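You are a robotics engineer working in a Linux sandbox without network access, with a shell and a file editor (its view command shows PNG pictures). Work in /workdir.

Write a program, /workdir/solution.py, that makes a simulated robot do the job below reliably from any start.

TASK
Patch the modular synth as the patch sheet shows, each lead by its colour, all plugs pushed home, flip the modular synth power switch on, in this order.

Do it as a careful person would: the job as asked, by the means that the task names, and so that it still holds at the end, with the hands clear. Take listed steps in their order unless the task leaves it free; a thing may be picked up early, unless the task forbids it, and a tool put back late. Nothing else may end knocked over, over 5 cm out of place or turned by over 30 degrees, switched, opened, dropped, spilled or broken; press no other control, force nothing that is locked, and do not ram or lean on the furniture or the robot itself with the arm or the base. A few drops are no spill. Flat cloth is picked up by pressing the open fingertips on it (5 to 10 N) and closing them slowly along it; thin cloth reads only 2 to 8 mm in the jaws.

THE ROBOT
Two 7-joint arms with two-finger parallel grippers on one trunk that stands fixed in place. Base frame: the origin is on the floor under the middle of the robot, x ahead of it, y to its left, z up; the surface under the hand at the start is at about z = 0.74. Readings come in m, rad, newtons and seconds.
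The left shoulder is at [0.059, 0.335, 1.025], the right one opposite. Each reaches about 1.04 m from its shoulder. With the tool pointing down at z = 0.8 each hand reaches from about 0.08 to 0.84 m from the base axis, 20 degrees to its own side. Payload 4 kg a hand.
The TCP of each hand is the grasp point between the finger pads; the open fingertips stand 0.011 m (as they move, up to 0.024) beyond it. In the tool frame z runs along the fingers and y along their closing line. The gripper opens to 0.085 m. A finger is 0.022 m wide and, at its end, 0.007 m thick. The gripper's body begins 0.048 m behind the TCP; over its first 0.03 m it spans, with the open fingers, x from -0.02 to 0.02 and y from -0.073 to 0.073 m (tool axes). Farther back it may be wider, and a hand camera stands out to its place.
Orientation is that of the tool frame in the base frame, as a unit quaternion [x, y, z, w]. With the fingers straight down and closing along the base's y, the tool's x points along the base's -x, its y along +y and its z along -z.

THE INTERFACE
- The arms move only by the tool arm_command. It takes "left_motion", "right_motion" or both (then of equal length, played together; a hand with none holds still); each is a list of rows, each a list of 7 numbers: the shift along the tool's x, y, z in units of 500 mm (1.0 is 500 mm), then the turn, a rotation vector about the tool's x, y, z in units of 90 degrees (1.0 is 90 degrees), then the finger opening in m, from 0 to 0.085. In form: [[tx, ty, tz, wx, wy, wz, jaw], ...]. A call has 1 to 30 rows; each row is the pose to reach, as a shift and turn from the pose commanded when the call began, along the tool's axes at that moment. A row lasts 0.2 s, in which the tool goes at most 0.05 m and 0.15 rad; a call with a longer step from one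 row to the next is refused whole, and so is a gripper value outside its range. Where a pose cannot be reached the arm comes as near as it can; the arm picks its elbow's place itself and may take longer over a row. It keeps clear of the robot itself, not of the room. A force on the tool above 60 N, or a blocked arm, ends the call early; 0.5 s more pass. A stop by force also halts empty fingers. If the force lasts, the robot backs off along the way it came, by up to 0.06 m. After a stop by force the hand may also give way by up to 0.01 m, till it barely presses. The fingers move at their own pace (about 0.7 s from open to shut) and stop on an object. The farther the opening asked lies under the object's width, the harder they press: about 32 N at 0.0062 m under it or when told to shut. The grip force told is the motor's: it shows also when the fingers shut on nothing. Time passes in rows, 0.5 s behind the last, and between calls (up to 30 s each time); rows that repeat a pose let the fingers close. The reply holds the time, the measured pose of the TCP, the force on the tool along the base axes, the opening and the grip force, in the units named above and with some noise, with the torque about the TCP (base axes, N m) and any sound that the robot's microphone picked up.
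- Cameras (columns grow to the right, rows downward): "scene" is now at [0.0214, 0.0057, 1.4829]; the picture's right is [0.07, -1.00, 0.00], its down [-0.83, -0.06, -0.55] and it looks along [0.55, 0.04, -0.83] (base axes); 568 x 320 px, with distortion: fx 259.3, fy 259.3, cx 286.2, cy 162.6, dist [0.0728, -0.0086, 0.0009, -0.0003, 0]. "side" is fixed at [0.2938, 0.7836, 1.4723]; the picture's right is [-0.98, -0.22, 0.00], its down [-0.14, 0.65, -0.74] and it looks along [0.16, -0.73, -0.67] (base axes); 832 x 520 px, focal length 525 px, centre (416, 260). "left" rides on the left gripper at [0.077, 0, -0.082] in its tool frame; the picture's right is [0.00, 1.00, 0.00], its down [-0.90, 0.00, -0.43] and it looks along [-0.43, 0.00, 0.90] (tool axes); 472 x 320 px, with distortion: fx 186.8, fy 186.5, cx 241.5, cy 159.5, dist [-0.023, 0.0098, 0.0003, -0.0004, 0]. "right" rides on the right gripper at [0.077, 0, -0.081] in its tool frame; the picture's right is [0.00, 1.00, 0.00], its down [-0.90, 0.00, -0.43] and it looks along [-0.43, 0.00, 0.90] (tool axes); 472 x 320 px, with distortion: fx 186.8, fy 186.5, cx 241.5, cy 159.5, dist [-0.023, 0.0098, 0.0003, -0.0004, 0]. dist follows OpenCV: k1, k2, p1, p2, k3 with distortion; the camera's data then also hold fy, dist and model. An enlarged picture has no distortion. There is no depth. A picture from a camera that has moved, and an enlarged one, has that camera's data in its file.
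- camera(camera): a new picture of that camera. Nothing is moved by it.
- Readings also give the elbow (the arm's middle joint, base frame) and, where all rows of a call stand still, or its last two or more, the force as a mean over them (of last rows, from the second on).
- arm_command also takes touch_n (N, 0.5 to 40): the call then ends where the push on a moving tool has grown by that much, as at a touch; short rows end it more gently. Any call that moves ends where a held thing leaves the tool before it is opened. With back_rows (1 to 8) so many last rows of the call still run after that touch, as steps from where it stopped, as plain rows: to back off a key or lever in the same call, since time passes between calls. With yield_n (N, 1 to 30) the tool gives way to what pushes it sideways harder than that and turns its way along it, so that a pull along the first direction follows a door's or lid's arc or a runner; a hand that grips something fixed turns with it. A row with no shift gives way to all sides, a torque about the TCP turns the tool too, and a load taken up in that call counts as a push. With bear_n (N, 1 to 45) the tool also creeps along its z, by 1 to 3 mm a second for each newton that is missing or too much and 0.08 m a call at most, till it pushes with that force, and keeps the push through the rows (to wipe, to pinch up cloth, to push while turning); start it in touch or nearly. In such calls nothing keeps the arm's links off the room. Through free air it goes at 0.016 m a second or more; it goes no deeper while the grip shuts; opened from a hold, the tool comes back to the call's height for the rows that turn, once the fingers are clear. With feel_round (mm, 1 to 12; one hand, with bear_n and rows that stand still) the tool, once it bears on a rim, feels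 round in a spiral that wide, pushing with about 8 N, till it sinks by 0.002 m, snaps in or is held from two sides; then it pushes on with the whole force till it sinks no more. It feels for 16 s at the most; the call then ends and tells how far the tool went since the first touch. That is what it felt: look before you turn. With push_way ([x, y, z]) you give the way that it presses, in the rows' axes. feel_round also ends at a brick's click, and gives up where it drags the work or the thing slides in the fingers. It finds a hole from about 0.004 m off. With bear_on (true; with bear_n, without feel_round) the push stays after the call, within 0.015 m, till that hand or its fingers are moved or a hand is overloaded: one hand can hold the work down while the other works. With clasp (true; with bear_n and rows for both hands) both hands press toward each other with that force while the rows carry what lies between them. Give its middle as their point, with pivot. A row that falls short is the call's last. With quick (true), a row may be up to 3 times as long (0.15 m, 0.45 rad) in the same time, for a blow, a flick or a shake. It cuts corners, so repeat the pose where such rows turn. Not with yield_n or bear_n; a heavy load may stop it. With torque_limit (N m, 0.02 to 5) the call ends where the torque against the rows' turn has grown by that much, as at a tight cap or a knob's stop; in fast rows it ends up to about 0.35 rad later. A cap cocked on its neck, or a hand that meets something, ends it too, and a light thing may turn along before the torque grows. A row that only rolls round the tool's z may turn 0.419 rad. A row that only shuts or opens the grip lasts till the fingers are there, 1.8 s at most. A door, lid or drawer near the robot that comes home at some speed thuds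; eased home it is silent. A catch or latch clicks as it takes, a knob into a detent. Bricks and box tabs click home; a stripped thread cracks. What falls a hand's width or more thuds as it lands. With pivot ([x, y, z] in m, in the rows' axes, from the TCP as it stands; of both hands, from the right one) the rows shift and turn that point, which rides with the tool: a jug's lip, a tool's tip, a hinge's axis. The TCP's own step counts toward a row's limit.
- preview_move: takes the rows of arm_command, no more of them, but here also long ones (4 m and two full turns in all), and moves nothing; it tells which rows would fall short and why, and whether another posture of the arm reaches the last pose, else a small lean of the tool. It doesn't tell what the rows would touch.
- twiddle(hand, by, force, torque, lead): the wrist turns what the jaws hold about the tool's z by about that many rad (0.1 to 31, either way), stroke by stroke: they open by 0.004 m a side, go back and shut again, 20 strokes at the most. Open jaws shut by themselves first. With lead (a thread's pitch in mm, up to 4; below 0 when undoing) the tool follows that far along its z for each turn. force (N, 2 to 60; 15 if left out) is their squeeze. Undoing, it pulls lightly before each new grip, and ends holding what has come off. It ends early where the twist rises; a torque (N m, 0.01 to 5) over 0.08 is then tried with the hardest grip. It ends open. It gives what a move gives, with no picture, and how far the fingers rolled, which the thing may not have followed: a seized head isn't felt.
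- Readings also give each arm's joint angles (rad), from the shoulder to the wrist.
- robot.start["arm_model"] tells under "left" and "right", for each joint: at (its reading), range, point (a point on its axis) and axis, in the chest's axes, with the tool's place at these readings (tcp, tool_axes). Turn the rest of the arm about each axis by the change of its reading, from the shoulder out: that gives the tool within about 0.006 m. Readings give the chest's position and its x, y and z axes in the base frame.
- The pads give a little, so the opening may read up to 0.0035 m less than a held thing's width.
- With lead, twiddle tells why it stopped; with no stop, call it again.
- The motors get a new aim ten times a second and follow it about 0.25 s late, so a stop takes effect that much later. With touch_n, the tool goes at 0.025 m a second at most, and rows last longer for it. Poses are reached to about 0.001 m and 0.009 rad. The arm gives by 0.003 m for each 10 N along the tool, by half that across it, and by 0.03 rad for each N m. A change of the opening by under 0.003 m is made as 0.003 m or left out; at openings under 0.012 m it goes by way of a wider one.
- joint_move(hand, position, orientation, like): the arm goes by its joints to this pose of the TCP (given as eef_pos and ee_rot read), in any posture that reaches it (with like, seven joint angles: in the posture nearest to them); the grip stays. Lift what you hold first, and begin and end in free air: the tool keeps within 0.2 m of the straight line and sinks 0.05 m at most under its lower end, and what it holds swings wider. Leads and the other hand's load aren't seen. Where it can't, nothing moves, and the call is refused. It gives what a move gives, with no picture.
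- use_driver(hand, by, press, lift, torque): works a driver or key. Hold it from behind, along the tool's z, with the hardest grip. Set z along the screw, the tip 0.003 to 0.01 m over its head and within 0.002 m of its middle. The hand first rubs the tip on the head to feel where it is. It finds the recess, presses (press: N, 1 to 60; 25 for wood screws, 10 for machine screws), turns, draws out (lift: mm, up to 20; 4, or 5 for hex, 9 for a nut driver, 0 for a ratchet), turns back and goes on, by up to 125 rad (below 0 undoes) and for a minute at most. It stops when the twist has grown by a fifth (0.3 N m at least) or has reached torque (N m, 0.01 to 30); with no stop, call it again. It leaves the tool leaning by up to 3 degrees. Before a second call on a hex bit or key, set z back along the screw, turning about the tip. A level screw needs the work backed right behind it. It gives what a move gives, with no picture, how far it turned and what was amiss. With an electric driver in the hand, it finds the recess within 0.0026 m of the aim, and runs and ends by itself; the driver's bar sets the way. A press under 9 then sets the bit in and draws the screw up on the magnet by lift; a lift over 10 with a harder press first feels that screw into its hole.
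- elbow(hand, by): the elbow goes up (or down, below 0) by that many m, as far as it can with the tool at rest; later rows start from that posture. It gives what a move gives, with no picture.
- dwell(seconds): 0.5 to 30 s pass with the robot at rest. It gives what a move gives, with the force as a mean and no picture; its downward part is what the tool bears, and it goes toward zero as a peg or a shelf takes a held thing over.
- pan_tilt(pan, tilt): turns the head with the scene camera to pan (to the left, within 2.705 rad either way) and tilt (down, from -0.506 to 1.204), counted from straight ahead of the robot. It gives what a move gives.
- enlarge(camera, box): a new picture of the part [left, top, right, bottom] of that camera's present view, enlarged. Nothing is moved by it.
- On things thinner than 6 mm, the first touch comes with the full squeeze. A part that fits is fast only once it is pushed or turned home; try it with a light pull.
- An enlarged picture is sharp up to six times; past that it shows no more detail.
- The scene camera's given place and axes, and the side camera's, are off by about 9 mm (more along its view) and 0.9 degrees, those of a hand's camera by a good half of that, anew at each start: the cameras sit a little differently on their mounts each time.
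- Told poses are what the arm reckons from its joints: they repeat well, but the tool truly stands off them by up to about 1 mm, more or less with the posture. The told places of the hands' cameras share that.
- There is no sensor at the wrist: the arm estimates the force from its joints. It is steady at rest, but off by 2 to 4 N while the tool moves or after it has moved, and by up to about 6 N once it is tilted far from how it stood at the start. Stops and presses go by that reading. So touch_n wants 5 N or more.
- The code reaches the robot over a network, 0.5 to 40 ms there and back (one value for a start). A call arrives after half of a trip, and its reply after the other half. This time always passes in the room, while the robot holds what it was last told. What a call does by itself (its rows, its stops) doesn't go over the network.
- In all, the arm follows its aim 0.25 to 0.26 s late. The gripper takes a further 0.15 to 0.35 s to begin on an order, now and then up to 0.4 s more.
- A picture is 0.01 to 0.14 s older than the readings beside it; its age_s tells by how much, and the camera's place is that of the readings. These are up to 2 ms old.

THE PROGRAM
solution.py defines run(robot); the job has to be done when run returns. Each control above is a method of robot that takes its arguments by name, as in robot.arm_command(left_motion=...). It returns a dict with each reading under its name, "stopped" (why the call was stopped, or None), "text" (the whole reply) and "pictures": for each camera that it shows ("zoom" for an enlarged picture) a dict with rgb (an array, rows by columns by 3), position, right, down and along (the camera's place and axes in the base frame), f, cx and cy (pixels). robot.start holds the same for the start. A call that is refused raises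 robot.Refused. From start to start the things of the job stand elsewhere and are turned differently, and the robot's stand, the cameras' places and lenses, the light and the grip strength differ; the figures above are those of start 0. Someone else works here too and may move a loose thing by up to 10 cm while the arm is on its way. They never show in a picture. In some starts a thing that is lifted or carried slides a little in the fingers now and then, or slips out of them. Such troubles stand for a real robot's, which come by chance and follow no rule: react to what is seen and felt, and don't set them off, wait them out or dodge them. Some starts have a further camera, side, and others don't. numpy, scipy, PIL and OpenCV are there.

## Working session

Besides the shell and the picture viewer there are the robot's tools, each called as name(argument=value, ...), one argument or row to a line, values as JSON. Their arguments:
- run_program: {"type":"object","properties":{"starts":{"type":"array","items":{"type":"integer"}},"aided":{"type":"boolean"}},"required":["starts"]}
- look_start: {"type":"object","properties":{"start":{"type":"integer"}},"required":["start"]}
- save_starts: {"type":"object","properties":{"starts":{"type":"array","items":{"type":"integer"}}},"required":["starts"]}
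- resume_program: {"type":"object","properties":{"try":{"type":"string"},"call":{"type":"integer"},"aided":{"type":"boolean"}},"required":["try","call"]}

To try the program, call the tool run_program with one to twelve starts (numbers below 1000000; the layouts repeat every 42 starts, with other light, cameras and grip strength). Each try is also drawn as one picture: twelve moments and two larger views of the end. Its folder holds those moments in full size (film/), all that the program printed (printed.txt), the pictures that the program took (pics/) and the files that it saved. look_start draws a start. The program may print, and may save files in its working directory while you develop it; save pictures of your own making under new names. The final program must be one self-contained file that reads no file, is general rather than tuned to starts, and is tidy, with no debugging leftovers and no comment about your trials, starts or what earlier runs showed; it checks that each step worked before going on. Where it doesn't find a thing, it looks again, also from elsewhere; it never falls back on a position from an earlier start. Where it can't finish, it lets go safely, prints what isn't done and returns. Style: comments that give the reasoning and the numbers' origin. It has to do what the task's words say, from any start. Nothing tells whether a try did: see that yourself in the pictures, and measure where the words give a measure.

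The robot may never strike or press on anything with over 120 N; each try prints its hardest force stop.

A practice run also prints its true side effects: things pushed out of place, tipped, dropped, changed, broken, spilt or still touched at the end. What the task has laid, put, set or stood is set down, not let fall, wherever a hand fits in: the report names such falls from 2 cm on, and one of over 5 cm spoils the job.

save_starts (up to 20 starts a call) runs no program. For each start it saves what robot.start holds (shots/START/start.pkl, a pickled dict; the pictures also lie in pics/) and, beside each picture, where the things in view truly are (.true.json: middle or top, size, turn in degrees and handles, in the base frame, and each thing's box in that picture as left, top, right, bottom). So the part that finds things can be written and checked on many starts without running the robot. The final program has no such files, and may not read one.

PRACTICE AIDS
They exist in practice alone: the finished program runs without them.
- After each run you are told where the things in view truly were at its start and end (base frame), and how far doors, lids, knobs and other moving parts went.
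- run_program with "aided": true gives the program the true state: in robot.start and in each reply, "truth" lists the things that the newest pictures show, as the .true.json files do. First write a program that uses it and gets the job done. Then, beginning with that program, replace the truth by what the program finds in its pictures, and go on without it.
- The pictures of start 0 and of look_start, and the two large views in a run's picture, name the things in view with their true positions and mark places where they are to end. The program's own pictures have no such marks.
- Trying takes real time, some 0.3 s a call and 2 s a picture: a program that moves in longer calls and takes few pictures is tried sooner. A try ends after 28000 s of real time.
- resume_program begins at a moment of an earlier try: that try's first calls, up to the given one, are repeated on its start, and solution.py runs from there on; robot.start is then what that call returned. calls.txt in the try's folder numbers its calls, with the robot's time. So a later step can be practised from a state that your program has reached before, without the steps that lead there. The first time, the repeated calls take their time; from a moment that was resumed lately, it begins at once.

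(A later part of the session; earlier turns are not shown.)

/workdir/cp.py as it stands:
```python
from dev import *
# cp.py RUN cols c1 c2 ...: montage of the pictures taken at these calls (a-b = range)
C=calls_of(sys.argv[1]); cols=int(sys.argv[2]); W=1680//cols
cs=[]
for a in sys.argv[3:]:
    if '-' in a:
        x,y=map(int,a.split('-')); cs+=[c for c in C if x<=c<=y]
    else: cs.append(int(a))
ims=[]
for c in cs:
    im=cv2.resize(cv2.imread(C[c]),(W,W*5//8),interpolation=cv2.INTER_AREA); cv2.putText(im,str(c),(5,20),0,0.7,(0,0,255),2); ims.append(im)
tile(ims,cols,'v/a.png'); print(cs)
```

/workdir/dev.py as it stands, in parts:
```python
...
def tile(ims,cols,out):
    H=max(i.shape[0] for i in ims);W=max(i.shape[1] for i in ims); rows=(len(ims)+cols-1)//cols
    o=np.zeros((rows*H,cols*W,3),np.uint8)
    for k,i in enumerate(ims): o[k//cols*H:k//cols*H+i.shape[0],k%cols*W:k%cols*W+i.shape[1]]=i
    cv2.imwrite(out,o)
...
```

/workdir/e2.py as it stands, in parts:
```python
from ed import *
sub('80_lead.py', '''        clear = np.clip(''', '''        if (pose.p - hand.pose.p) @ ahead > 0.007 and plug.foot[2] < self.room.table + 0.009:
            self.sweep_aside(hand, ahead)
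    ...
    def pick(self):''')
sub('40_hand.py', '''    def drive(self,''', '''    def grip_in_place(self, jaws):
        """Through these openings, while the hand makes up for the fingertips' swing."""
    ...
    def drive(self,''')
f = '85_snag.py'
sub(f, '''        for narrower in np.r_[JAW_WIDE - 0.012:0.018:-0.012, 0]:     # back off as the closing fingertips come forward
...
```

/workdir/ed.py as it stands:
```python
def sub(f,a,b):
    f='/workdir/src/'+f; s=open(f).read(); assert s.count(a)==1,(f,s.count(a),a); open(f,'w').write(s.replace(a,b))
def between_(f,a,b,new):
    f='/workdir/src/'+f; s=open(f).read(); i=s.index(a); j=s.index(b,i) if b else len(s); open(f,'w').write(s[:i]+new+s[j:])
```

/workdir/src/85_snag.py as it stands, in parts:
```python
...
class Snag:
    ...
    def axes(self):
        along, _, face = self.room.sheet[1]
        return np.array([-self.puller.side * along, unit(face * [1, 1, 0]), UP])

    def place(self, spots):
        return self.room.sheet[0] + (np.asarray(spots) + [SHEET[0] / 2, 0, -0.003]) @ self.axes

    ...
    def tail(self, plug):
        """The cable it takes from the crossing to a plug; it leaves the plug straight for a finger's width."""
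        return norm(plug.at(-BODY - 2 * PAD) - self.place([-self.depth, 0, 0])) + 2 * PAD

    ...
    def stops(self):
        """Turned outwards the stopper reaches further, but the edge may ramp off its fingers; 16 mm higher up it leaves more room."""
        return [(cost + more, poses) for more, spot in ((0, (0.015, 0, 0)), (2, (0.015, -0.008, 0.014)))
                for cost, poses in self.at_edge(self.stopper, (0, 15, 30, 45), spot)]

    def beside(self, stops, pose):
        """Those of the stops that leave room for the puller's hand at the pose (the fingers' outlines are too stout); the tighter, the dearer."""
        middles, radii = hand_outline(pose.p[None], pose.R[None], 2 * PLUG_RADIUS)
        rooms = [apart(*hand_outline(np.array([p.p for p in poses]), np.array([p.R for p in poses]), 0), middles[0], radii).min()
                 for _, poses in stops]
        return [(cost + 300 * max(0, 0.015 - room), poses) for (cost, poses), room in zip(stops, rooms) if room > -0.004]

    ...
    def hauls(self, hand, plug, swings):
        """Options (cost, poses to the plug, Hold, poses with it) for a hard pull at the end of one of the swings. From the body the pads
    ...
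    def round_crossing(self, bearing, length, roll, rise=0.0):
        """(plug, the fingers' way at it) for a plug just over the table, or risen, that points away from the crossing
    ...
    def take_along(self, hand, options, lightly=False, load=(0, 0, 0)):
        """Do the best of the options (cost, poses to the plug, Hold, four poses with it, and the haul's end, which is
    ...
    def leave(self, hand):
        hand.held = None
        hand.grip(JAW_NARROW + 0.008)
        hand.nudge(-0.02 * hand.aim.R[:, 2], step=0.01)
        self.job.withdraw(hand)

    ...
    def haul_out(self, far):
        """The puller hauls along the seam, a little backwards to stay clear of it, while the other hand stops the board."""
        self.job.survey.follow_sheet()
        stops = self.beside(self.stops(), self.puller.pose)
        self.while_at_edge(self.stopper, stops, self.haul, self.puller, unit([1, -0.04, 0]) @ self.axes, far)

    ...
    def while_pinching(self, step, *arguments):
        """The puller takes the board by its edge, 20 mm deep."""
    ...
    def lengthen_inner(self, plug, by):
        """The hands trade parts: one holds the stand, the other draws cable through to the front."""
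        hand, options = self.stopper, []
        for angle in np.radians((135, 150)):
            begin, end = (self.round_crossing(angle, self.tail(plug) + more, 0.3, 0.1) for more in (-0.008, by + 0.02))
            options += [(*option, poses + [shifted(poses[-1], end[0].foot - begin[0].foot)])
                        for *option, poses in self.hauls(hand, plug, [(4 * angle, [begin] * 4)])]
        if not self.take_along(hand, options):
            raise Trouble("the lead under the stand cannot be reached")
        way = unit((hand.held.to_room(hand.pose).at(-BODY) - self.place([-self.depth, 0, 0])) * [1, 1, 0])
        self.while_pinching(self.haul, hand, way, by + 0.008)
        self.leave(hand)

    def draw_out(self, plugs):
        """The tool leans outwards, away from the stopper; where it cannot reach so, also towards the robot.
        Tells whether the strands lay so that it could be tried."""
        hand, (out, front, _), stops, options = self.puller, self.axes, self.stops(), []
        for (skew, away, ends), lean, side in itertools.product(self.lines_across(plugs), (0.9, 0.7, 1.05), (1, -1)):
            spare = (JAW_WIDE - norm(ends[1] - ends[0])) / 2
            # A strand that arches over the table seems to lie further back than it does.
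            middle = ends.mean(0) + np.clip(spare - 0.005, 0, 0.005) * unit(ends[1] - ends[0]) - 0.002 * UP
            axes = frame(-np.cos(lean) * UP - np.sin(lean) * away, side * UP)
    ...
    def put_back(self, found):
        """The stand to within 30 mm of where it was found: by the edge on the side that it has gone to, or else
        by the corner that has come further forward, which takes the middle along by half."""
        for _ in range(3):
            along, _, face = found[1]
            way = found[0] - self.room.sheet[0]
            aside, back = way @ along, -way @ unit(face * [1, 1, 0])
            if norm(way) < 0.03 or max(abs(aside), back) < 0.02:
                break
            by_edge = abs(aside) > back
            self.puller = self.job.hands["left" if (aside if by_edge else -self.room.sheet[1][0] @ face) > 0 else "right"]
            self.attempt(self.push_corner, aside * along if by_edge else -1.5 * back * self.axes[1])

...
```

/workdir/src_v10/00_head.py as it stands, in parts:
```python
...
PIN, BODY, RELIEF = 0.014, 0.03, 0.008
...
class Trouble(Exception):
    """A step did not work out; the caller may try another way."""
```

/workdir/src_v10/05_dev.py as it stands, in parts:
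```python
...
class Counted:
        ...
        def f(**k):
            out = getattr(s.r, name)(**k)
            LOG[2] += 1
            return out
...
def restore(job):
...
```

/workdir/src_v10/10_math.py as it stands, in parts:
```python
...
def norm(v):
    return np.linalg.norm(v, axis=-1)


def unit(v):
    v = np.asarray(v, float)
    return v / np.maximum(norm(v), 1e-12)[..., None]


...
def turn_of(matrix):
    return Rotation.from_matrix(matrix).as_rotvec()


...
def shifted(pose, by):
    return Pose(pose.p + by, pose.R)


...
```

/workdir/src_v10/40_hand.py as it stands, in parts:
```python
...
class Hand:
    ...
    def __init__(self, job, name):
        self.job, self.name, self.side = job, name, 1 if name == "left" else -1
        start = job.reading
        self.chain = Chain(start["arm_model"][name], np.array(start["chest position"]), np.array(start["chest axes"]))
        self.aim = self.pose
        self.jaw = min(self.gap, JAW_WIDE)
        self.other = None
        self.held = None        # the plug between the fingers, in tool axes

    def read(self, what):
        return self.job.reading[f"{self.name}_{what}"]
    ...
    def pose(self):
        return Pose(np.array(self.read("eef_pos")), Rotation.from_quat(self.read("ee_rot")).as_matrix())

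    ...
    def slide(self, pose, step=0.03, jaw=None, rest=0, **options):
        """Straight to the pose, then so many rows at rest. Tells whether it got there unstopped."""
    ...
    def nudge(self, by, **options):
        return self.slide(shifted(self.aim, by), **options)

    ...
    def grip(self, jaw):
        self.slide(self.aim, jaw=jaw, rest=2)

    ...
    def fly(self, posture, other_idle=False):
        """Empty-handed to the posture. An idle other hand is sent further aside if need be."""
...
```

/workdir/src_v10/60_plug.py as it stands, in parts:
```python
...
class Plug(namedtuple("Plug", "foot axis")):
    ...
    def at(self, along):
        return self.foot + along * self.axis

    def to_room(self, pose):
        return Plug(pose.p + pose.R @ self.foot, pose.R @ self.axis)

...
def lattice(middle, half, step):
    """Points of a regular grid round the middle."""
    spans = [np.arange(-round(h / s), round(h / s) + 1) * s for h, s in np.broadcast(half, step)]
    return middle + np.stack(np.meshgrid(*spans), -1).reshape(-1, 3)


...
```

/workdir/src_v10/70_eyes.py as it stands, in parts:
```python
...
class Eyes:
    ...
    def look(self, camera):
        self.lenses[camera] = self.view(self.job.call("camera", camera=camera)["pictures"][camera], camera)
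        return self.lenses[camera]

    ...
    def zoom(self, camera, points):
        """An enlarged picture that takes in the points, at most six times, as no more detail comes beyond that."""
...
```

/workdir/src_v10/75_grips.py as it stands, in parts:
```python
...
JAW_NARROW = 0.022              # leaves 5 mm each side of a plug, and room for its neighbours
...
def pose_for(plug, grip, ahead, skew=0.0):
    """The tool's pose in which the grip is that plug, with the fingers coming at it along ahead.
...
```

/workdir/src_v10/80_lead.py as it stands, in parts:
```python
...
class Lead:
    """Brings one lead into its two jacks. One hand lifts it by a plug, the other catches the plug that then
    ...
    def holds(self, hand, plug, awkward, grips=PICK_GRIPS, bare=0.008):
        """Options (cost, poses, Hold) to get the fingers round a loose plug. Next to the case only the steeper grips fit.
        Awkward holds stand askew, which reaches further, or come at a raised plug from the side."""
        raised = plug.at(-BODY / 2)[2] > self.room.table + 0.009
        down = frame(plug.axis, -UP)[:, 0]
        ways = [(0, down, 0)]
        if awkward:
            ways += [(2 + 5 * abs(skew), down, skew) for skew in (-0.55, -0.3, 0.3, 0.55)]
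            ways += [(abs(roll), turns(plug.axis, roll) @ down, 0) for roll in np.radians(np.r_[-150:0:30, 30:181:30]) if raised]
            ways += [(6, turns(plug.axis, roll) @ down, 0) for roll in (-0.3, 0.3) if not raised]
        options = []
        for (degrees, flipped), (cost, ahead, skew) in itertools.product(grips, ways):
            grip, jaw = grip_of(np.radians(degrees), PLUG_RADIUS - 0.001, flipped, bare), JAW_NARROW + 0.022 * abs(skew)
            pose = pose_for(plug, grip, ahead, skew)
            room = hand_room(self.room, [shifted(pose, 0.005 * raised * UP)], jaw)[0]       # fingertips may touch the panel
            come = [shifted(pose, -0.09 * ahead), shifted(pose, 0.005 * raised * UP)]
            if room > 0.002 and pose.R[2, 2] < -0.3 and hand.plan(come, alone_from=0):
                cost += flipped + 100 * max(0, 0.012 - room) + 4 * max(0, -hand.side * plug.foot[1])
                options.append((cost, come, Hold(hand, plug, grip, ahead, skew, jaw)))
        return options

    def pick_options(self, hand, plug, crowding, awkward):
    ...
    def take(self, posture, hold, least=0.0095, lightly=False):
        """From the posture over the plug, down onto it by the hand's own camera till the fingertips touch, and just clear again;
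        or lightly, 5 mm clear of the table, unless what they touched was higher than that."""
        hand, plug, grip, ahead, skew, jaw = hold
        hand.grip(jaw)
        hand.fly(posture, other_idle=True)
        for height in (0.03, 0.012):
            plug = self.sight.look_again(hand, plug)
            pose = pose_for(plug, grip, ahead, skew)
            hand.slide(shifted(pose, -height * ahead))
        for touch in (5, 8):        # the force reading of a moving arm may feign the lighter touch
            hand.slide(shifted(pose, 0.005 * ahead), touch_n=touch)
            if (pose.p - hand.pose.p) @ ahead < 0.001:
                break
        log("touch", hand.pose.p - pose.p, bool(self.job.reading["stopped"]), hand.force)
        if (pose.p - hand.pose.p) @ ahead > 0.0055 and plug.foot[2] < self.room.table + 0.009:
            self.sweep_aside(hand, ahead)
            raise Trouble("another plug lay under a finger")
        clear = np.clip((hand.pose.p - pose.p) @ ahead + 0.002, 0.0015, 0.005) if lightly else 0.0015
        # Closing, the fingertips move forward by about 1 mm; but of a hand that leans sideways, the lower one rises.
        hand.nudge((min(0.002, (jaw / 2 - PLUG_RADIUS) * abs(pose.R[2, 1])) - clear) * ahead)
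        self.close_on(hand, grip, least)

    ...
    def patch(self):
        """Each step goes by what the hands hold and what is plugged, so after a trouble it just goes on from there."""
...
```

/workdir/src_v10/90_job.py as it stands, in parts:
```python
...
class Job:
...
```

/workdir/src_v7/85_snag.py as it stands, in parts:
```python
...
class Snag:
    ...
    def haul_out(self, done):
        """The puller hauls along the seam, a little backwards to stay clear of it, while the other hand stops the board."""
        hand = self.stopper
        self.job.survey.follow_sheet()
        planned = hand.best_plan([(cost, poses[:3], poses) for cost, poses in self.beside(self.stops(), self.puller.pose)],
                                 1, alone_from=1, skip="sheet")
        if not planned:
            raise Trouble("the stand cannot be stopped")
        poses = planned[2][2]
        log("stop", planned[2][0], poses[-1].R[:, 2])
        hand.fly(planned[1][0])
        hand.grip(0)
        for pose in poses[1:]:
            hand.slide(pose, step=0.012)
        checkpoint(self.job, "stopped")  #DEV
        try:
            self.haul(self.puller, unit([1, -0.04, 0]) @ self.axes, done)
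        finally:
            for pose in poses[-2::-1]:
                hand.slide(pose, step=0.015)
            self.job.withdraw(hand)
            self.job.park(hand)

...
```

```bash
cd /workdir && export OMP_NUM_THREADS=1; python3 - <<'E'
from ed import *
between_('85_snag.py','''        hand, options = self.stopper, []
        for angle in np.radians((135, 150)):''','''    def draw_out(self, plugs):''','''        hand = self.stopper
        for by in (by, by / 2):     # the synth may be in the way
            options = []
            for angle in np.radians((135, 150)):
                begin, end = (self.round_crossing(angle, self.tail(plug) + more, 0.3, 0.1) for more in (-0.008, by + 0.02))
                options += [(*option, poses + [shifted(poses[-1], end[0].foot - begin[0].foot)])
                            for *option, poses in self.hauls(hand, plug, [(4 * angle, [begin] * 4)])]
            if self.take_along(hand, options):
                way = unit((hand.held.to_room(hand.pose).at(-BODY) - self.place([-self.depth, 0, 0])) * [1, 1, 0])
                self.while_pinching(self.haul, hand, way, by + 0.008)
                return self.leave(hand)
        raise Trouble("the lead under the stand cannot be reached")

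''')
sub('85_snag.py','def beside(self, stops, pose):','def beside(self, stops, pose, overlap=0.004):')
sub('85_snag.py','if room > -0.004]','if room > -overlap]')
sub('85_snag.py','stops = self.beside(self.stops(), self.puller.pose)','stops = self.beside(self.stops(), self.puller.pose, 0.011)     # the stand may have slid since this was planned')
sub('85_snag.py','''aside * along if by_edge else -1.5 * back * self.axes[1])''','''aside * along if by_edge else -min(1.5 * back, 0.06) * self.axes[1])''')
sub('85_snag.py','''        for _ in range(3):
            along, _, face = found[1]''','''        for _ in range(5):
            along, _, face = found[1]''')
sub('80_lead.py','''                cost += flipped + 100 * max(0, 0.012 - room) + 4 * max(0, -hand.side * plug.foot[1])
''','''                cost += flipped + 100 * max(0, 0.012 - room) + 4 * max(0, -hand.side * plug.foot[1])
                # A plug that still lies where this very hold was tried wants another one.
                cost += 8 * sum(norm(pose.p - old.p) < 0.01 and norm(turn_of(old.R.T @ pose.R)) < 0.15 for old in hand.tried)
''')
sub('80_lead.py','''        hand.grip(jaw)
        hand.fly(posture, other_idle=True)
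''','''        hand.tried.append(pose_for(plug, grip, ahead, skew))
        hand.grip(jaw)
        hand.fly(posture, other_idle=True)
''')
sub('80_lead.py','''            hand.slide(shifted(pose, -height * ahead))
        for touch''','''            if not hand.slide(shifted(pose, -height * ahead)) and norm(hand.pose.p - pose.p + height * ahead) > 0.006:
                raise Trouble("the hand does not get down to the plug")
        for touch''')
sub('40_hand.py','''        self.held = None        # the plug between the fingers, in tool axes
''','''        self.held = None        # the plug between the fingers, in tool axes
        self.tried = []         # poses at which it has gone for a loose plug
''')
E
cat > x21.py <<'E'

def work(self):
    restore(self); self.powered = True
    for h in self.hands.values(): h.aim = h.pose
    L = Lead(self, "blue", self.patch["blue"]); r = self.hands["right"]
    def pics():
        self.eyes.zoom("scene", lattice(self.room.panel.place([-0.04, -0.03, 0.08]), (0.09, 0.08, 0.07), 0.02)); self.eyes.look("left"); self.eyes.look("right")
    pics(); r.held = None; r.grip(JAW_NARROW)
    for k in range(3):
        r.nudge((-0.07, -0.03, -0.03)[k] * r.aim.R[:, 2], step=0.02); pics()
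Job.work = work
Job.clear_hands = lambda s: None
E
./resume.sh 064_start249 217 x21.py; sed -n 214,222p runs/064_start249/calls.txt
```

```text
runs/064_start249/state0202_insert1.pkl
214 266.8 s arm_command
215 268.3 s arm_command
216 269.9 s arm_command
217 270.6 s arm_command
218 272.1 s arm_command
219 273.4 s arm_command
220 275.5 s joint_move
221 277.4 s joint_move
222 278.9 s arm_command
```

resume_program(
  try="064_start249",
  call=217,
)

```text
start 249: the program ran to its end; ended at 276 s after 20 calls; force stops 0; side effects: ms blue a is still touched; ms blue lead is still touched; picture: runs/065_start249/film.png
truly, at the start (base frame, m): yellow patch lead middle [0.35, 0.277, 0.743]; yellow plug middle [0.35, 0.451, 0.746], turned -5.0 degrees; yellow plug middle [0.35, 0.103, 0.746], turned -5.0 degrees; blue patch lead middle [0.342, -0.135, 0.743]; blue plug middle [0.341, 0.039, 0.746], turned -4.0 degrees; blue plug middle [0.342, -0.309, 0.746], turned -4.0 degrees; green patch lead middle [0.382, 0.287, 0.743]; green plug middle [0.382, 0.461, 0.746], turned -4.0 degrees; green plug middle [0.382, 0.113, 0.746], turned -4.0 degrees; red patch lead middle [0.378, -0.211, 0.743]; red plug middle [0.383, -0.037, 0.746], turned -6.0 degrees; red plug middle [0.374, -0.385, 0.746], turned -5.0 degrees; purple patch lead middle [0.619, 0.306, 0.743]; purple plug middle [0.611, 0.479, 0.746], turned -1.0 degrees; purple plug middle [0.627, 0.132, 0.746], turned -2.0 degrees; orange patch lead middle [0.671, -0.124, 0.743]
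truly, at the end (base frame, m): yellow patch lead middle [0.35, 0.277, 0.743]; yellow plug middle [0.35, 0.451, 0.746], turned -5.0 degrees; yellow plug middle [0.35, 0.103, 0.746], turned -5.0 degrees; blue patch lead middle [0.425, 0.161, 0.927]; blue plug middle [0.399, 0.227, 0.87], turned -91.0 degrees; blue plug middle [0.503, 0.12, 0.811], turned -154.0 degrees; green patch lead middle [0.526, 0.112, 0.899]; green plug middle [0.502, 0.178, 0.811], turned -59.0 degrees; green plug middle [0.506, 0.062, 0.811], turned -77.0 degrees; red patch lead middle [0.378, -0.209, 0.743]; red plug middle [0.383, -0.035, 0.746], turned -2.0 degrees; red plug middle [0.374, -0.383, 0.746], turned -2.0 degrees; purple patch lead middle [0.619, 0.306, 0.743]; purple plug middle [0.611, 0.479, 0.746], turned -1.0 degrees; purple plug middle [0.627, 0.132, 0.746], turned -2.0 degrees; orange patch lead middle [0.671, -0.124, 0.743]
```

```bash
cd /workdir && export OMP_NUM_THREADS=1; ls runs/065_start249/pics | grep png | tr '\n' ' '; python3 - <<'E'
from dev import *
import glob
fs=sorted(glob.glob('runs/065_start249/pics/*.png'))
fs=[f for f in fs if 'side' not in f][-15:-3]
tile([cv2.resize(cv2.imread(f),(560,350)) for f in fs],3,'v/a.png'); print([f[-14:] for f in fs])
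E
```

```text
252_zoom.png 253_left.png 254_right.png 257_zoom.png 258_left.png 259_right.png 261_zoom.png 262_left.png 263_right.png 265_zoom.png 266_left.png 267_right.png 268_scene.png 269_zoom.png 270_zoom.png 271_zoom.png ['s/253_left.png', '/254_right.png', 's/257_zoom.png', 's/258_left.png', '/259_right.png', 's/261_zoom.png', 's/262_left.png', '/263_right.png', 's/265_zoom.png', 's/266_left.png', '/267_right.png', '/268_scene.png']
```

View /workdir/v/a.png

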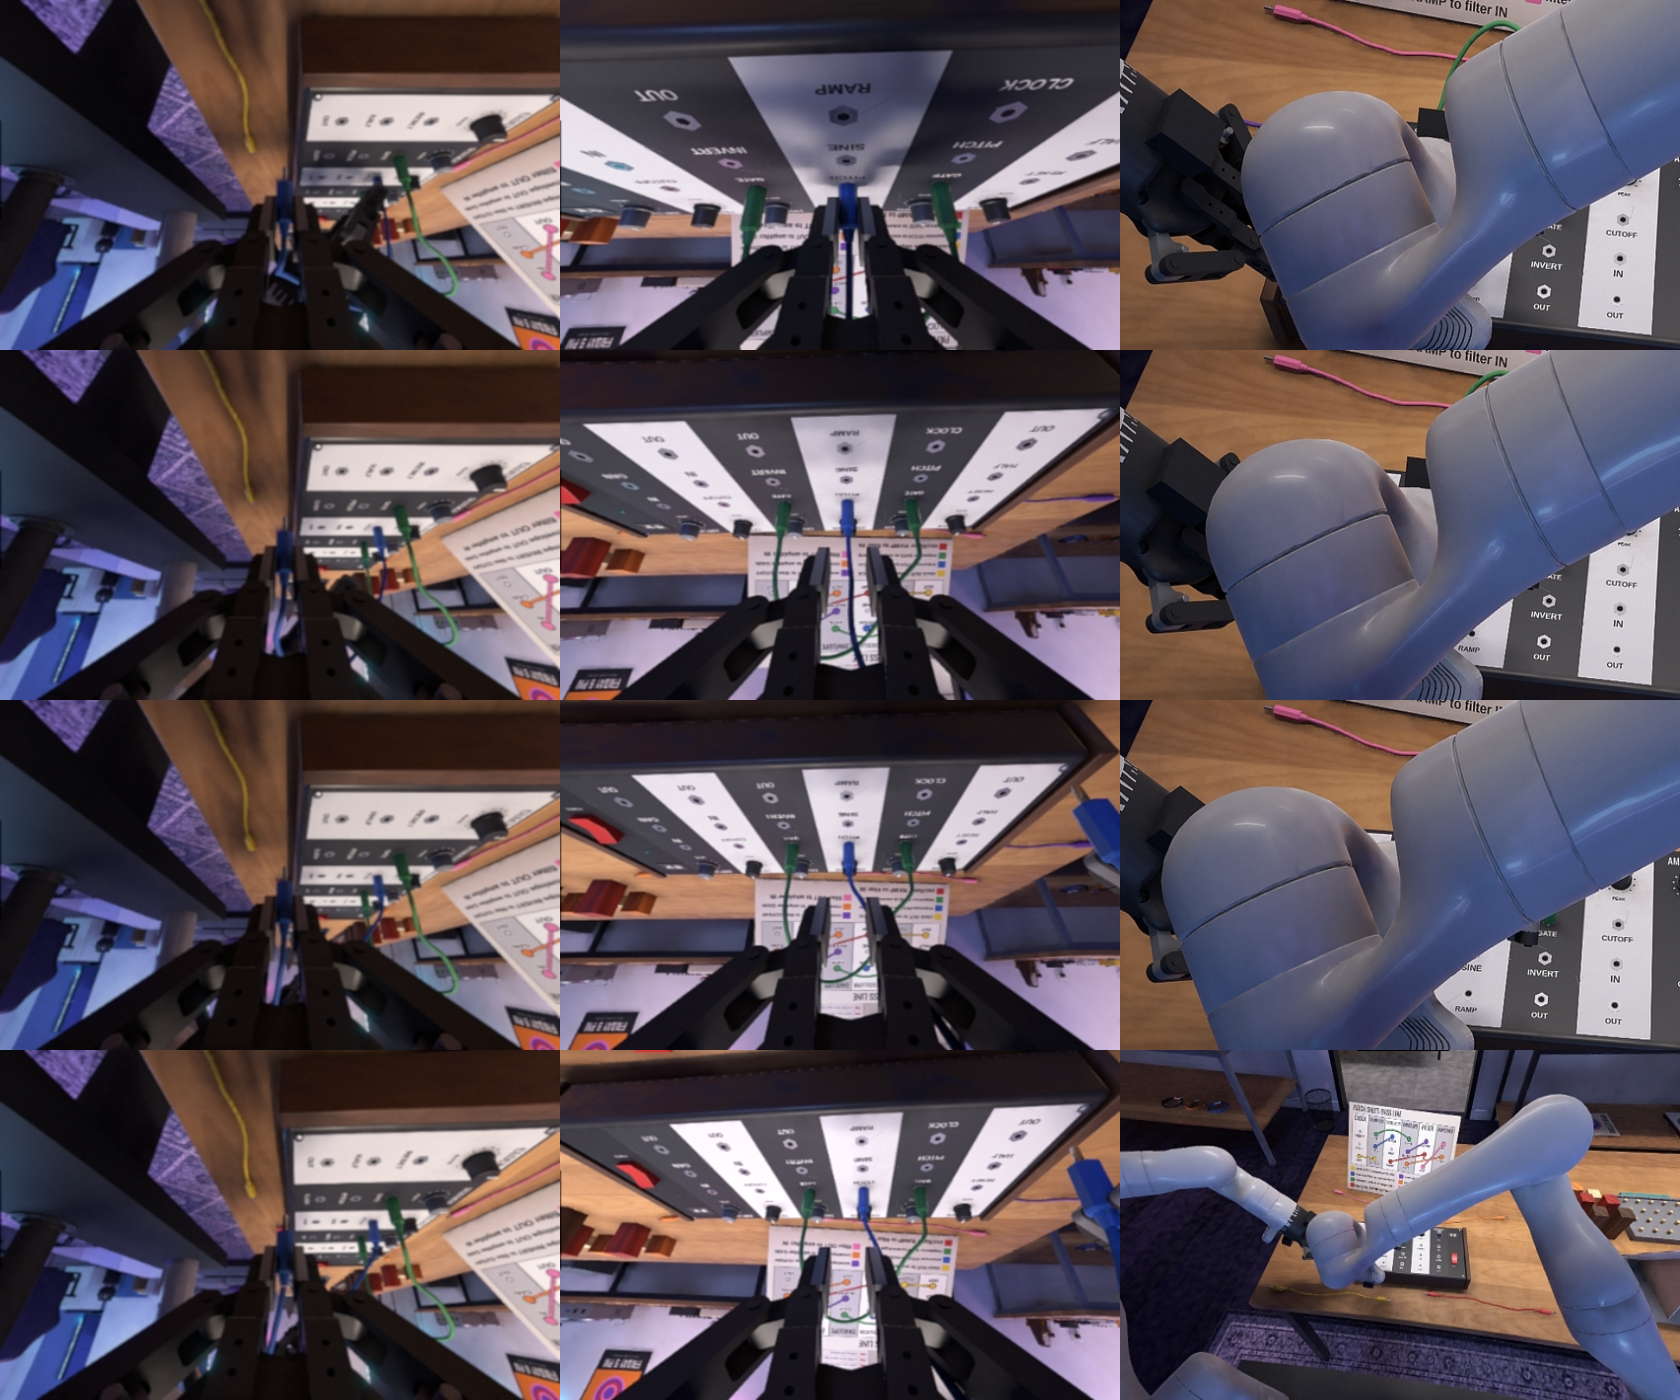

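```bash
cd /workdir && export OMP_NUM_THREADS=1; grep -v "push\|align\|gap\|height\|emerging\|registered" runs/064_start243/log.txt | grep "c\(59\|6[0-5]\)[0-9] " | cut -c1-130; python3 cp.py 064_start243 4 600-650
```

```text
[726s c599 f53] in_hand right 0.4638 [ 6.9538  0.2395 38.068 ] 40.3128 -0.0051 [29, 13] 0.0113
[726s c602 f54] in_air 0.605 [0.4242 0.013  0.9618] [ 0.0002 -0.0217 -0.9998] [38, 38, 31]
[726s c602 f55] dangles [0.0046 0.0006 0.0056]
[726s c602 f55] catch left 3.7908 [ 0.3205 -0.9473  0.    ]
[735s c606 f55] in_air 0.6619 [0.421  0.0137 0.9636] [-0.0046 -0.0132 -0.9999] [38, 37]
[738s c609 f56] in_air 0.6548 [0.4215 0.0133 0.9634] [ 0.019  -0.0302 -0.9994] [37, 36]
[743s c614 f57] in_hand left 0.4472 [ 6.352   0.2491 29.8094] 41.8494 0.0099 [13, 11] 0.0113
[743s c616 f58] in_hand right 0.4661 [ 7.6634 -0.0631 37.4954] 42.3027 -0.0059 [28, 13] 0.0113
[743s c617 f59] synth ['scene'] [ 0.0479 -2.0206  0.0014] 0.0823 0.1094
[756s c625 f59] HEARD : pop
[760s c627 f59] bring right 0.5562 [0.4432 0.8964 0.    ] [ 0.044 -0.105  0.09 ]
[760s c629 f59] synth ['left', 'right'] [-0.8904  8.4944  0.0059] 0.0003 0.1259
[760s c629 f59] TROUBLE the synth is not where it was
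[760s c630 f59] synth ['scene'] [ 0.3712 -1.2525 -0.0006] -0.0279 0.0938
[760s c635 f59] in_hand left 0.4788 [ 4.1548 -0.9337 29.2848] 41.2305 -0.0213 [21, 16] 0.0113
[760s c637 f60] in_hand right 0.6352 [-3.8     0.8987 41.8255] 17.3413 0.0063 [29, 17] 0.0113
[760s c638 f61] synth ['scene'] [ 6.4982 -2.3037  0.0002] -0.0057 0.0833
[778s c647 f61] bring right 0.4915 [0.4432 0.8964 0.    ] [ 0.044 -0.105  0.09 ]
[778s c649 f61] synth ['left', 'right'] [-7.7908  6.4438 -0.0145] -0.0026 0.0789
[778s c649 f61] TROUBLE the synth is not where it was
[778s c650 f61] synth ['scene'] [ 5.394  -2.6387 -0.0022] 0.0034 0.0938
[778s c652 f61] synth ['scene'] [139.5483   5.1538   0.0089] -0.3519 0.3438
[778s c654 f61] in_hand left 0.4749 [ 4.7181 -1.3893 28.423 ] 41.9664 0.0229 [21, 12] 0.0113
[778s c656 f62] in_hand right 0.5243 [-3.1014  0.1491 40.6284] 14.3865 0.0046 [31, 5] 0.0113
[650, 649, 648, 641, 640, 639, 638, 637, 636, 635, 634, 633, 632, 631, 630, 629, 628, 620, 619, 618, 617, 616, 615, 614, 613, 609, 608, 606, 605, 602, 601, 600]
```

View /workdir/v/a.png

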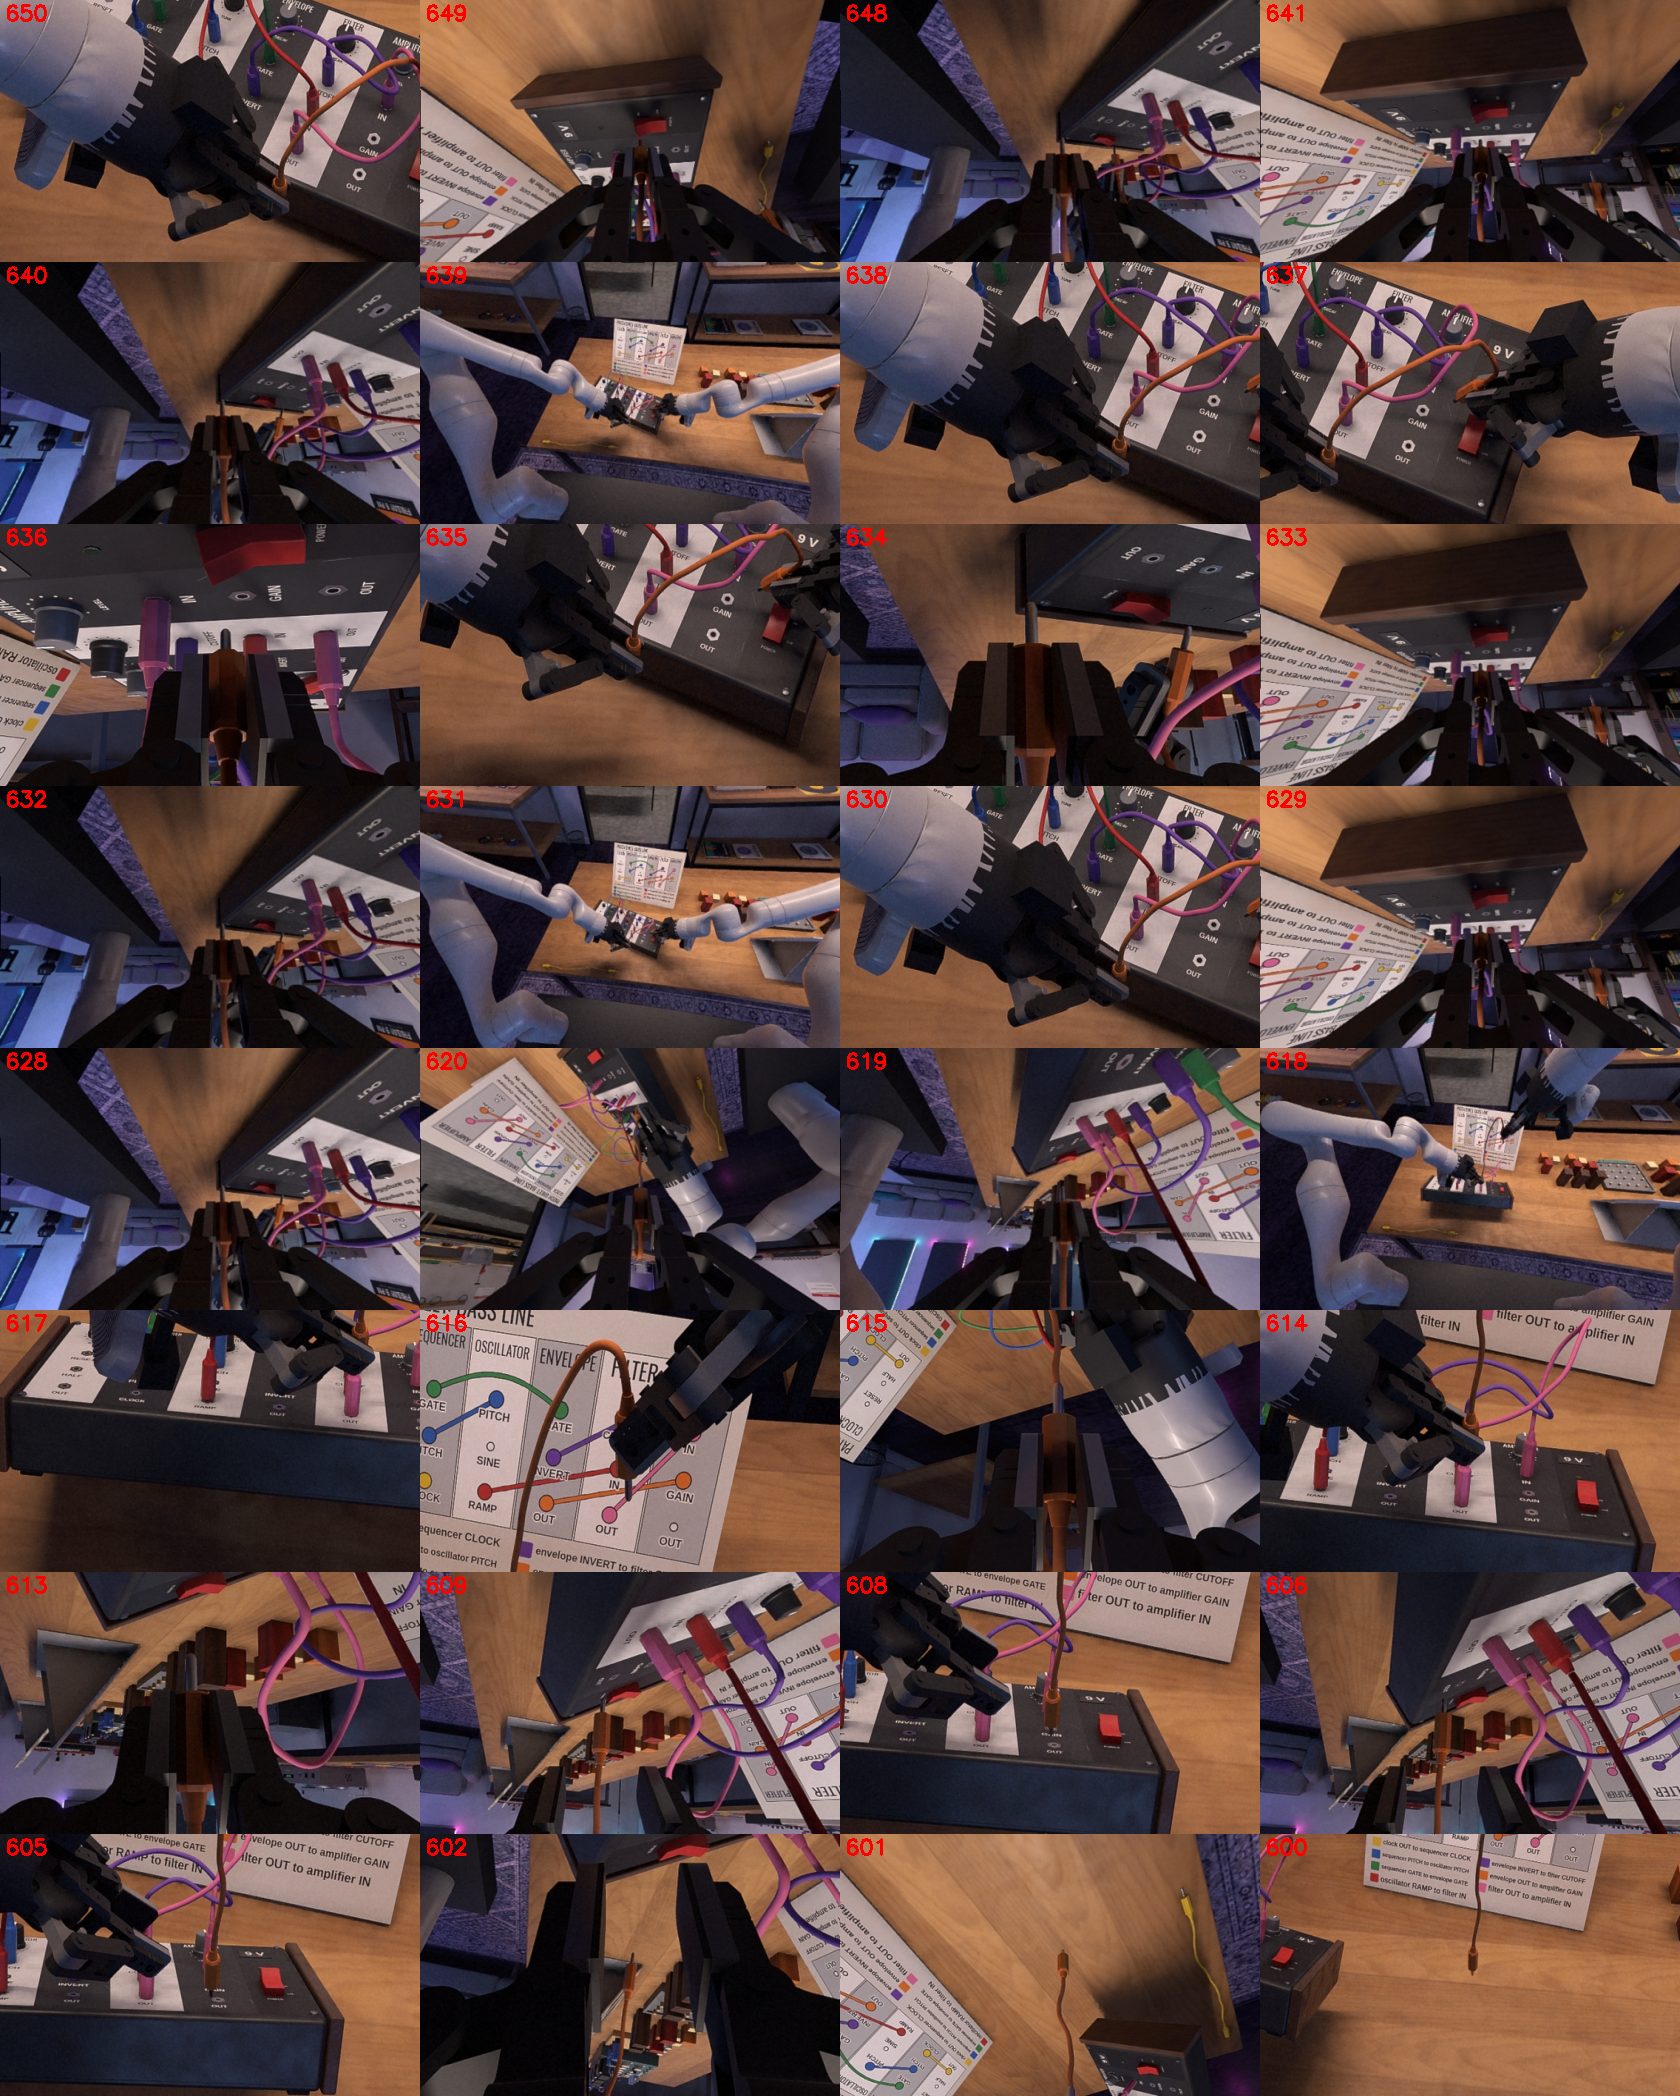

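```bash
cd /workdir && export OMP_NUM_THREADS=1; grep -v "push\|align\|gap\|height\|emerging\|registered" runs/064_start243/log.txt | grep "c\(5[2-9]\)[0-9] " | cut -c1-130; sed -n 545,580p runs/064_start243/calls.txt | tr '\n' ';'; python3 cp.py 064_start243 4 536-583; cat src/72_survey.py
```

```text
[634s c520 f48] bring right 0.0 [0.4423 0.8969 0.    ] [ 0.074 -0.105  0.09 ]
[634s c522 f48] synth ['left', 'right'] [-0.7656  1.257  -0.2099] -0.0048 0.5655
[634s c524 f48] in_hand right 0.5936 [10.2799  0.6526 36.8066] 39.1472 0.0006 [17, 34] 0.012
[638s c528 f49] in_hand right 0.5357 [10.1668  0.8862 36.8736] 33.3216 0.0061 [14, 33] 0.012
[646s c533 f50] HEARD : snap
[650s c536 f50] second left [ 0.3169 -0.9485  0.    ] [ 0.216 -0.135  0.09 ]
[659s c542 f50] synth ['left', 'right'] [ 0.0608 -0.3515  0.1711] 0.0038 0.4312
[659s c544 f50] in_hand left 0.7485 [ 7.7107  0.0978 39.9813] 38.844 0.002 [33, 32] 0.0113
[661s c547 f51] in_hand left 0.7563 [ 7.8822  0.3627 39.7869] 39.3173 0.0005 [36, 32] 0.0113
[663s c551 f52] in_hand left 0.7282 [ 8.0272  0.4762 39.7968] 39.9385 0.0047 [37, 32] 0.0113
[674s c558 f53] HEARD : snap
[684s c564 f53] ===== orange
[690s c567 f53] synth ['scene'] [1.4559 5.2846 0.0013] 0.033 0.0677
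[690s c572 f53] sheet [-0.1128  0.0001 -0.0046] 0.0083
[690s c578 f53] loose [(0.75, 0.0, array([0.6485, 0.0602, 0.7456])), (0.77, 0.0, array([ 0.6436, -0.3061,  0.7456]))]
[690s c578 f53] pick right 4.4214 Plug(foot=array([ 0.6436, -0.3061,  0.7456]), axis=array([-0.0292, -0.9996,  0.0001])) Plug(foot
[704s c584 f53] lying [(0.9382292323793362, array([-0.0061, -0.0005, -0.    ]), array([-0.0174, -0.9998, -0.0003]), [38])]
[706s c586 f53] lying [(0.9010018553470632, array([ 0.0004, -0.0001, -0.    ]), array([-0.0127, -0.9999, -0.0009]), [38])]
[708s c588 f53] touch [-0.0005  0.0003 -0.0014] True [-0.7  0.5  0.7]
[726s c599 f53] in_hand right 0.4638 [ 6.9538  0.2395 38.068 ] 40.3128 -0.0051 [29, 13] 0.0113
545 660.6 s arm_command;546 660.6 s enlarge;547 660.7 s enlarge;548 662.0 s arm_command;549 663.0 s arm_command;550 663.0 s enlarge;551 663.1 s enlarge;552 665.3 s arm_command;553 666.8 s arm_command;554 668.4 s arm_command;555 669.9 s arm_command;556 671.4 s arm_command;557 673.0 s arm_command;558 674.5 s arm_command;559 675.2 s arm_command;560 676.8 s arm_command;561 678.1 s arm_command;562 680.0 s joint_move;563 681.8 s joint_move;564 683.7 s joint_move;565 687.3 s joint_move;566 689.6 s joint_move;567 689.6 s enlarge;568 689.7 s camera;569 690.2 s camera;570 690.8 s camera;571 691.3 s camera;572 691.5 s enlarge;573 691.5 s enlarge;574 691.7 s enlarge;575 691.8 s enlarge;576 691.9 s enlarge;577 692.7 s enlarge;578 692.8 s enlarge;579 696.3 s enlarge;580 696.4 s enlarge;[580, 579, 578, 577, 576, 575, 574, 573, 572, 571, 570, 569, 568, 567, 551, 550, 547, 546, 544, 543, 542, 541]
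# ---------------------------------------------------------------- the survey

class Survey:
    """Finds the synth and the sheet and keeps track of them, calibrates the cameras and reads the sheet."""

    def __init__(self, job):
        self.job, self.eyes, self.room = job, job.eyes, job.room

    def zoom_on(self, camera, panel):
        return self.eyes.zoom(camera, panel.place(lattice(np.zeros(3), (0.17, 0.1, 0), 0.01)))

    def find_synth(self):
        """Roughly, with the head's camera; if it is not in sight, the head looks round the table."""
        panel = find_panel(self.eyes.look("scene"))
        for y in (0, 0.35, -0.35):
            panel = panel or find_panel(self.eyes.turn_head(np.array([0.55, y, TABLE_Z])))
        if not panel:
            raise Trouble("the synth is not to be seen")
        self.room.panel = panel
        # Aimed a little behind the panel, the head has the leads and the sheet in view too.
        self.room.sheet = find_sheet(self.eyes.turn_head(panel.place([0.05, 0.06, 0])), self.room)

    def calibrate(self):
        """The cameras sit some 6 mm and half a degree off their told places, and a jack forgives under 2 mm.
        Views of the panel from differently turned hands tell each camera's error from the panel's own place."""
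        views = []
        for hand in self.job.hands.values():
            taken = 0
            for u, heading, tilt, distance in ((0.0, -10, -15, 0.26), (-0.08, 45, -5, 0.23), (-0.05, -60, 15, 0.21),
                                               (-0.06, -90, 30, 0.21), (0.0, -35, -10, 0.22), (-0.05, 20, 15, 0.22)):
                axes = attitude(np.radians(heading) * hand.side, np.radians(tilt))
                try:
                    hand.fly_to([self.eyes.facing(hand, self.room.panel.place([u * hand.side, 0, 0]), axes, distance)])
                except Trouble:
                    continue
                views.append(self.eyes.look(hand.name))
                if len(views) == 1:
                    self.room.panel = find_panel(views[0], self.room.panel) or self.room.panel
                taken += 1
                if taken == 4:
                    break
            self.job.park(hand)
            if taken < 2:
                raise Trouble(f"the {hand.name} hand cannot look at the panel")
        hands = {name: np.zeros(6) for name in self.job.hands}
        # A wide search gets there from further off, a narrow one meets fewer false edges: the better fit counts.
        panel, mounts, agreed = max((fit_panel(views, self.room.panel, hands, (wide, 0.018, 0.012, 0.008, 0.004, 0.002))
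                                     for wide in (0.018, 0.025)), key=lambda fit: fit[2])
        for view in views:
            view.remount(mounts[view.camera])
        # The head's camera may be 30 mm off at the panel: begin from where it sees the stripes itself.
        scene = self.zoom_on("scene", self.room.panel)
        offset = panel.origin - (find_panel(self.eyes.lenses["scene"], panel) or panel).origin
        _, head, head_agreed = fit_panel([scene], panel, {"scene": np.r_[offset @ scene.R, 0, 0, 0]}, (0.02, 0.008, 0.004, 0.002), 1e-5)
        log("calibrated", panel.origin, panel.yaw, agreed, head_agreed, {k: v * 1e3 for k, v in {**mounts, **head}.items()})
        if min(agreed, head_agreed) < 0.7:
            raise Trouble("the cameras could not be calibrated")
        self.room.panel = panel
        self.eyes.mounts.update(mounts, **head)
        self.eyes.learn_whites(views + [scene], panel)

    def refit(self, views, panel):
        """Take the panel to be where the views show it, within 10 mm of the given one, if they show it well enough."""
        height = self.room.panel.origin[2]
        panel, _, agreed = fit_panel(views, Panel((*panel.origin[:2], height), panel.yaw), {}, (0.01, 0.005, 0.002), 0.005, lift_play=1e-4)
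        log("synth", [v.camera for v in views], (panel.origin - self.room.panel.origin) * 1e3, panel.yaw - self.room.panel.yaw, agreed)
        if agreed > 0.3:    # leads, fingers and their shadows hide up to half of the rims
            self.room.panel = panel
        return agreed > 0.3

    def follow_synth(self):
        """The synth stands loose: 7 N sideways slide it, and someone may move it."""
        if not self.refit([self.zoom_on("scene", self.room.panel)], self.room.panel):
            for camera in self.eyes.mounts:
                panel = find_panel(self.eyes.look(camera), self.room.panel, 0.15, 24)
                if panel and self.refit([self.zoom_on(camera, panel)], panel):
                    break

    def zoom_on_sheet(self, camera, sheet):
        return self.eyes.zoom(camera, sheet[0] + on_sheet([-0.08, 1.08], [[-0.08], [1.08]]).reshape(-1, 3) @ sheet[1])

    def follow_sheet(self):
        """Its stand is loose too. A place that is further off than someone would move it is a false find."""
        sheet = find_sheet(self.eyes.look("scene"), self.room)
        sheet = fit_sheet(self.zoom_on_sheet("scene", sheet), sheet)
        log("sheet", (sheet[0] - self.room.sheet[0]) * 1e3, np.degrees(np.arcsin(np.cross(self.room.sheet[1][0], sheet[1][0])[2])))
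        if norm(sheet[0] - self.room.sheet[0]) < 0.15:
            self.room.sheet = sheet

    def register(self):
        """The hand cameras' errors as the arms now stand, found on the panel itself, so that the arms' own
        errors of about 1 mm drop out."""
        panel = self.room.panel
        views = [self.eyes.look(name) for name in self.job.hands if self.eyes.lens(name).shows(panel.place(plate_rims()[0])).mean() > 0.3]
        if not views or not self.refit(views, panel):
            raise Trouble("the synth is not where it was")
        mounts = dict(self.eyes.mounts)
        for view in views:
            _, fitted, agreed = fit_panel([view], self.room.panel, {view.camera: mounts[view.camera]}, (0.004, 0.002), 1e-6, 0.002)
            log("registered", view.camera, (fitted[view.camera] - mounts[view.camera]) * 1e3, agreed)
            mounts.update(fitted if agreed > 0.3 else {})
        return mounts

    def read_patch(self):
        """With the head's camera, and failing that with a hand's from near by."""
        for hand in (None, None, *self.job.hands.values()):
            self.room.sheet = find_sheet(self.eyes.look("scene"), self.room)
            foot, axes = self.room.sheet
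            if hand:
                tool = attitude(np.arctan2(-axes[2, 1], -axes[2, 0]), np.radians(25))
                hand.fly_to([self.eyes.facing(hand, foot + 0.14 * axes[1], tool, d) for d in (0.36, 0.32, 0.4)])
            view = self.zoom_on_sheet(hand.name if hand else "scene", self.room.sheet)
            sheet = fit_sheet(view, self.room.sheet)
            patch = read_sheet(view, sheet)
            if hand:
                self.job.park(hand)
            if patch:
                self.room.sheet = sheet
                return patch
        raise Trouble("the patch sheet could not be read")

    def lamp_lit(self):
        """Lit, the power lamp (4 mm) outshines the white plates; unlit it has under half their brightness."""
        panel = self.room.panel
        spots = panel.place(lattice(np.array([*LAMP, 0.002]), (0.006, 0.006, 0), 0.0005)).reshape(25, 25, 3)
        views = self.eyes.zooms(spots.reshape(-1, 3))
        shine = [cv2.erode(view.sample(spots)[..., 1], np.ones((5, 5), np.uint8)).max() / min(view.white[1], 235) for view in views]
        log("LAMP", [v.camera for v in views], shine)
        return max(shine, default=0) > 0.9
```

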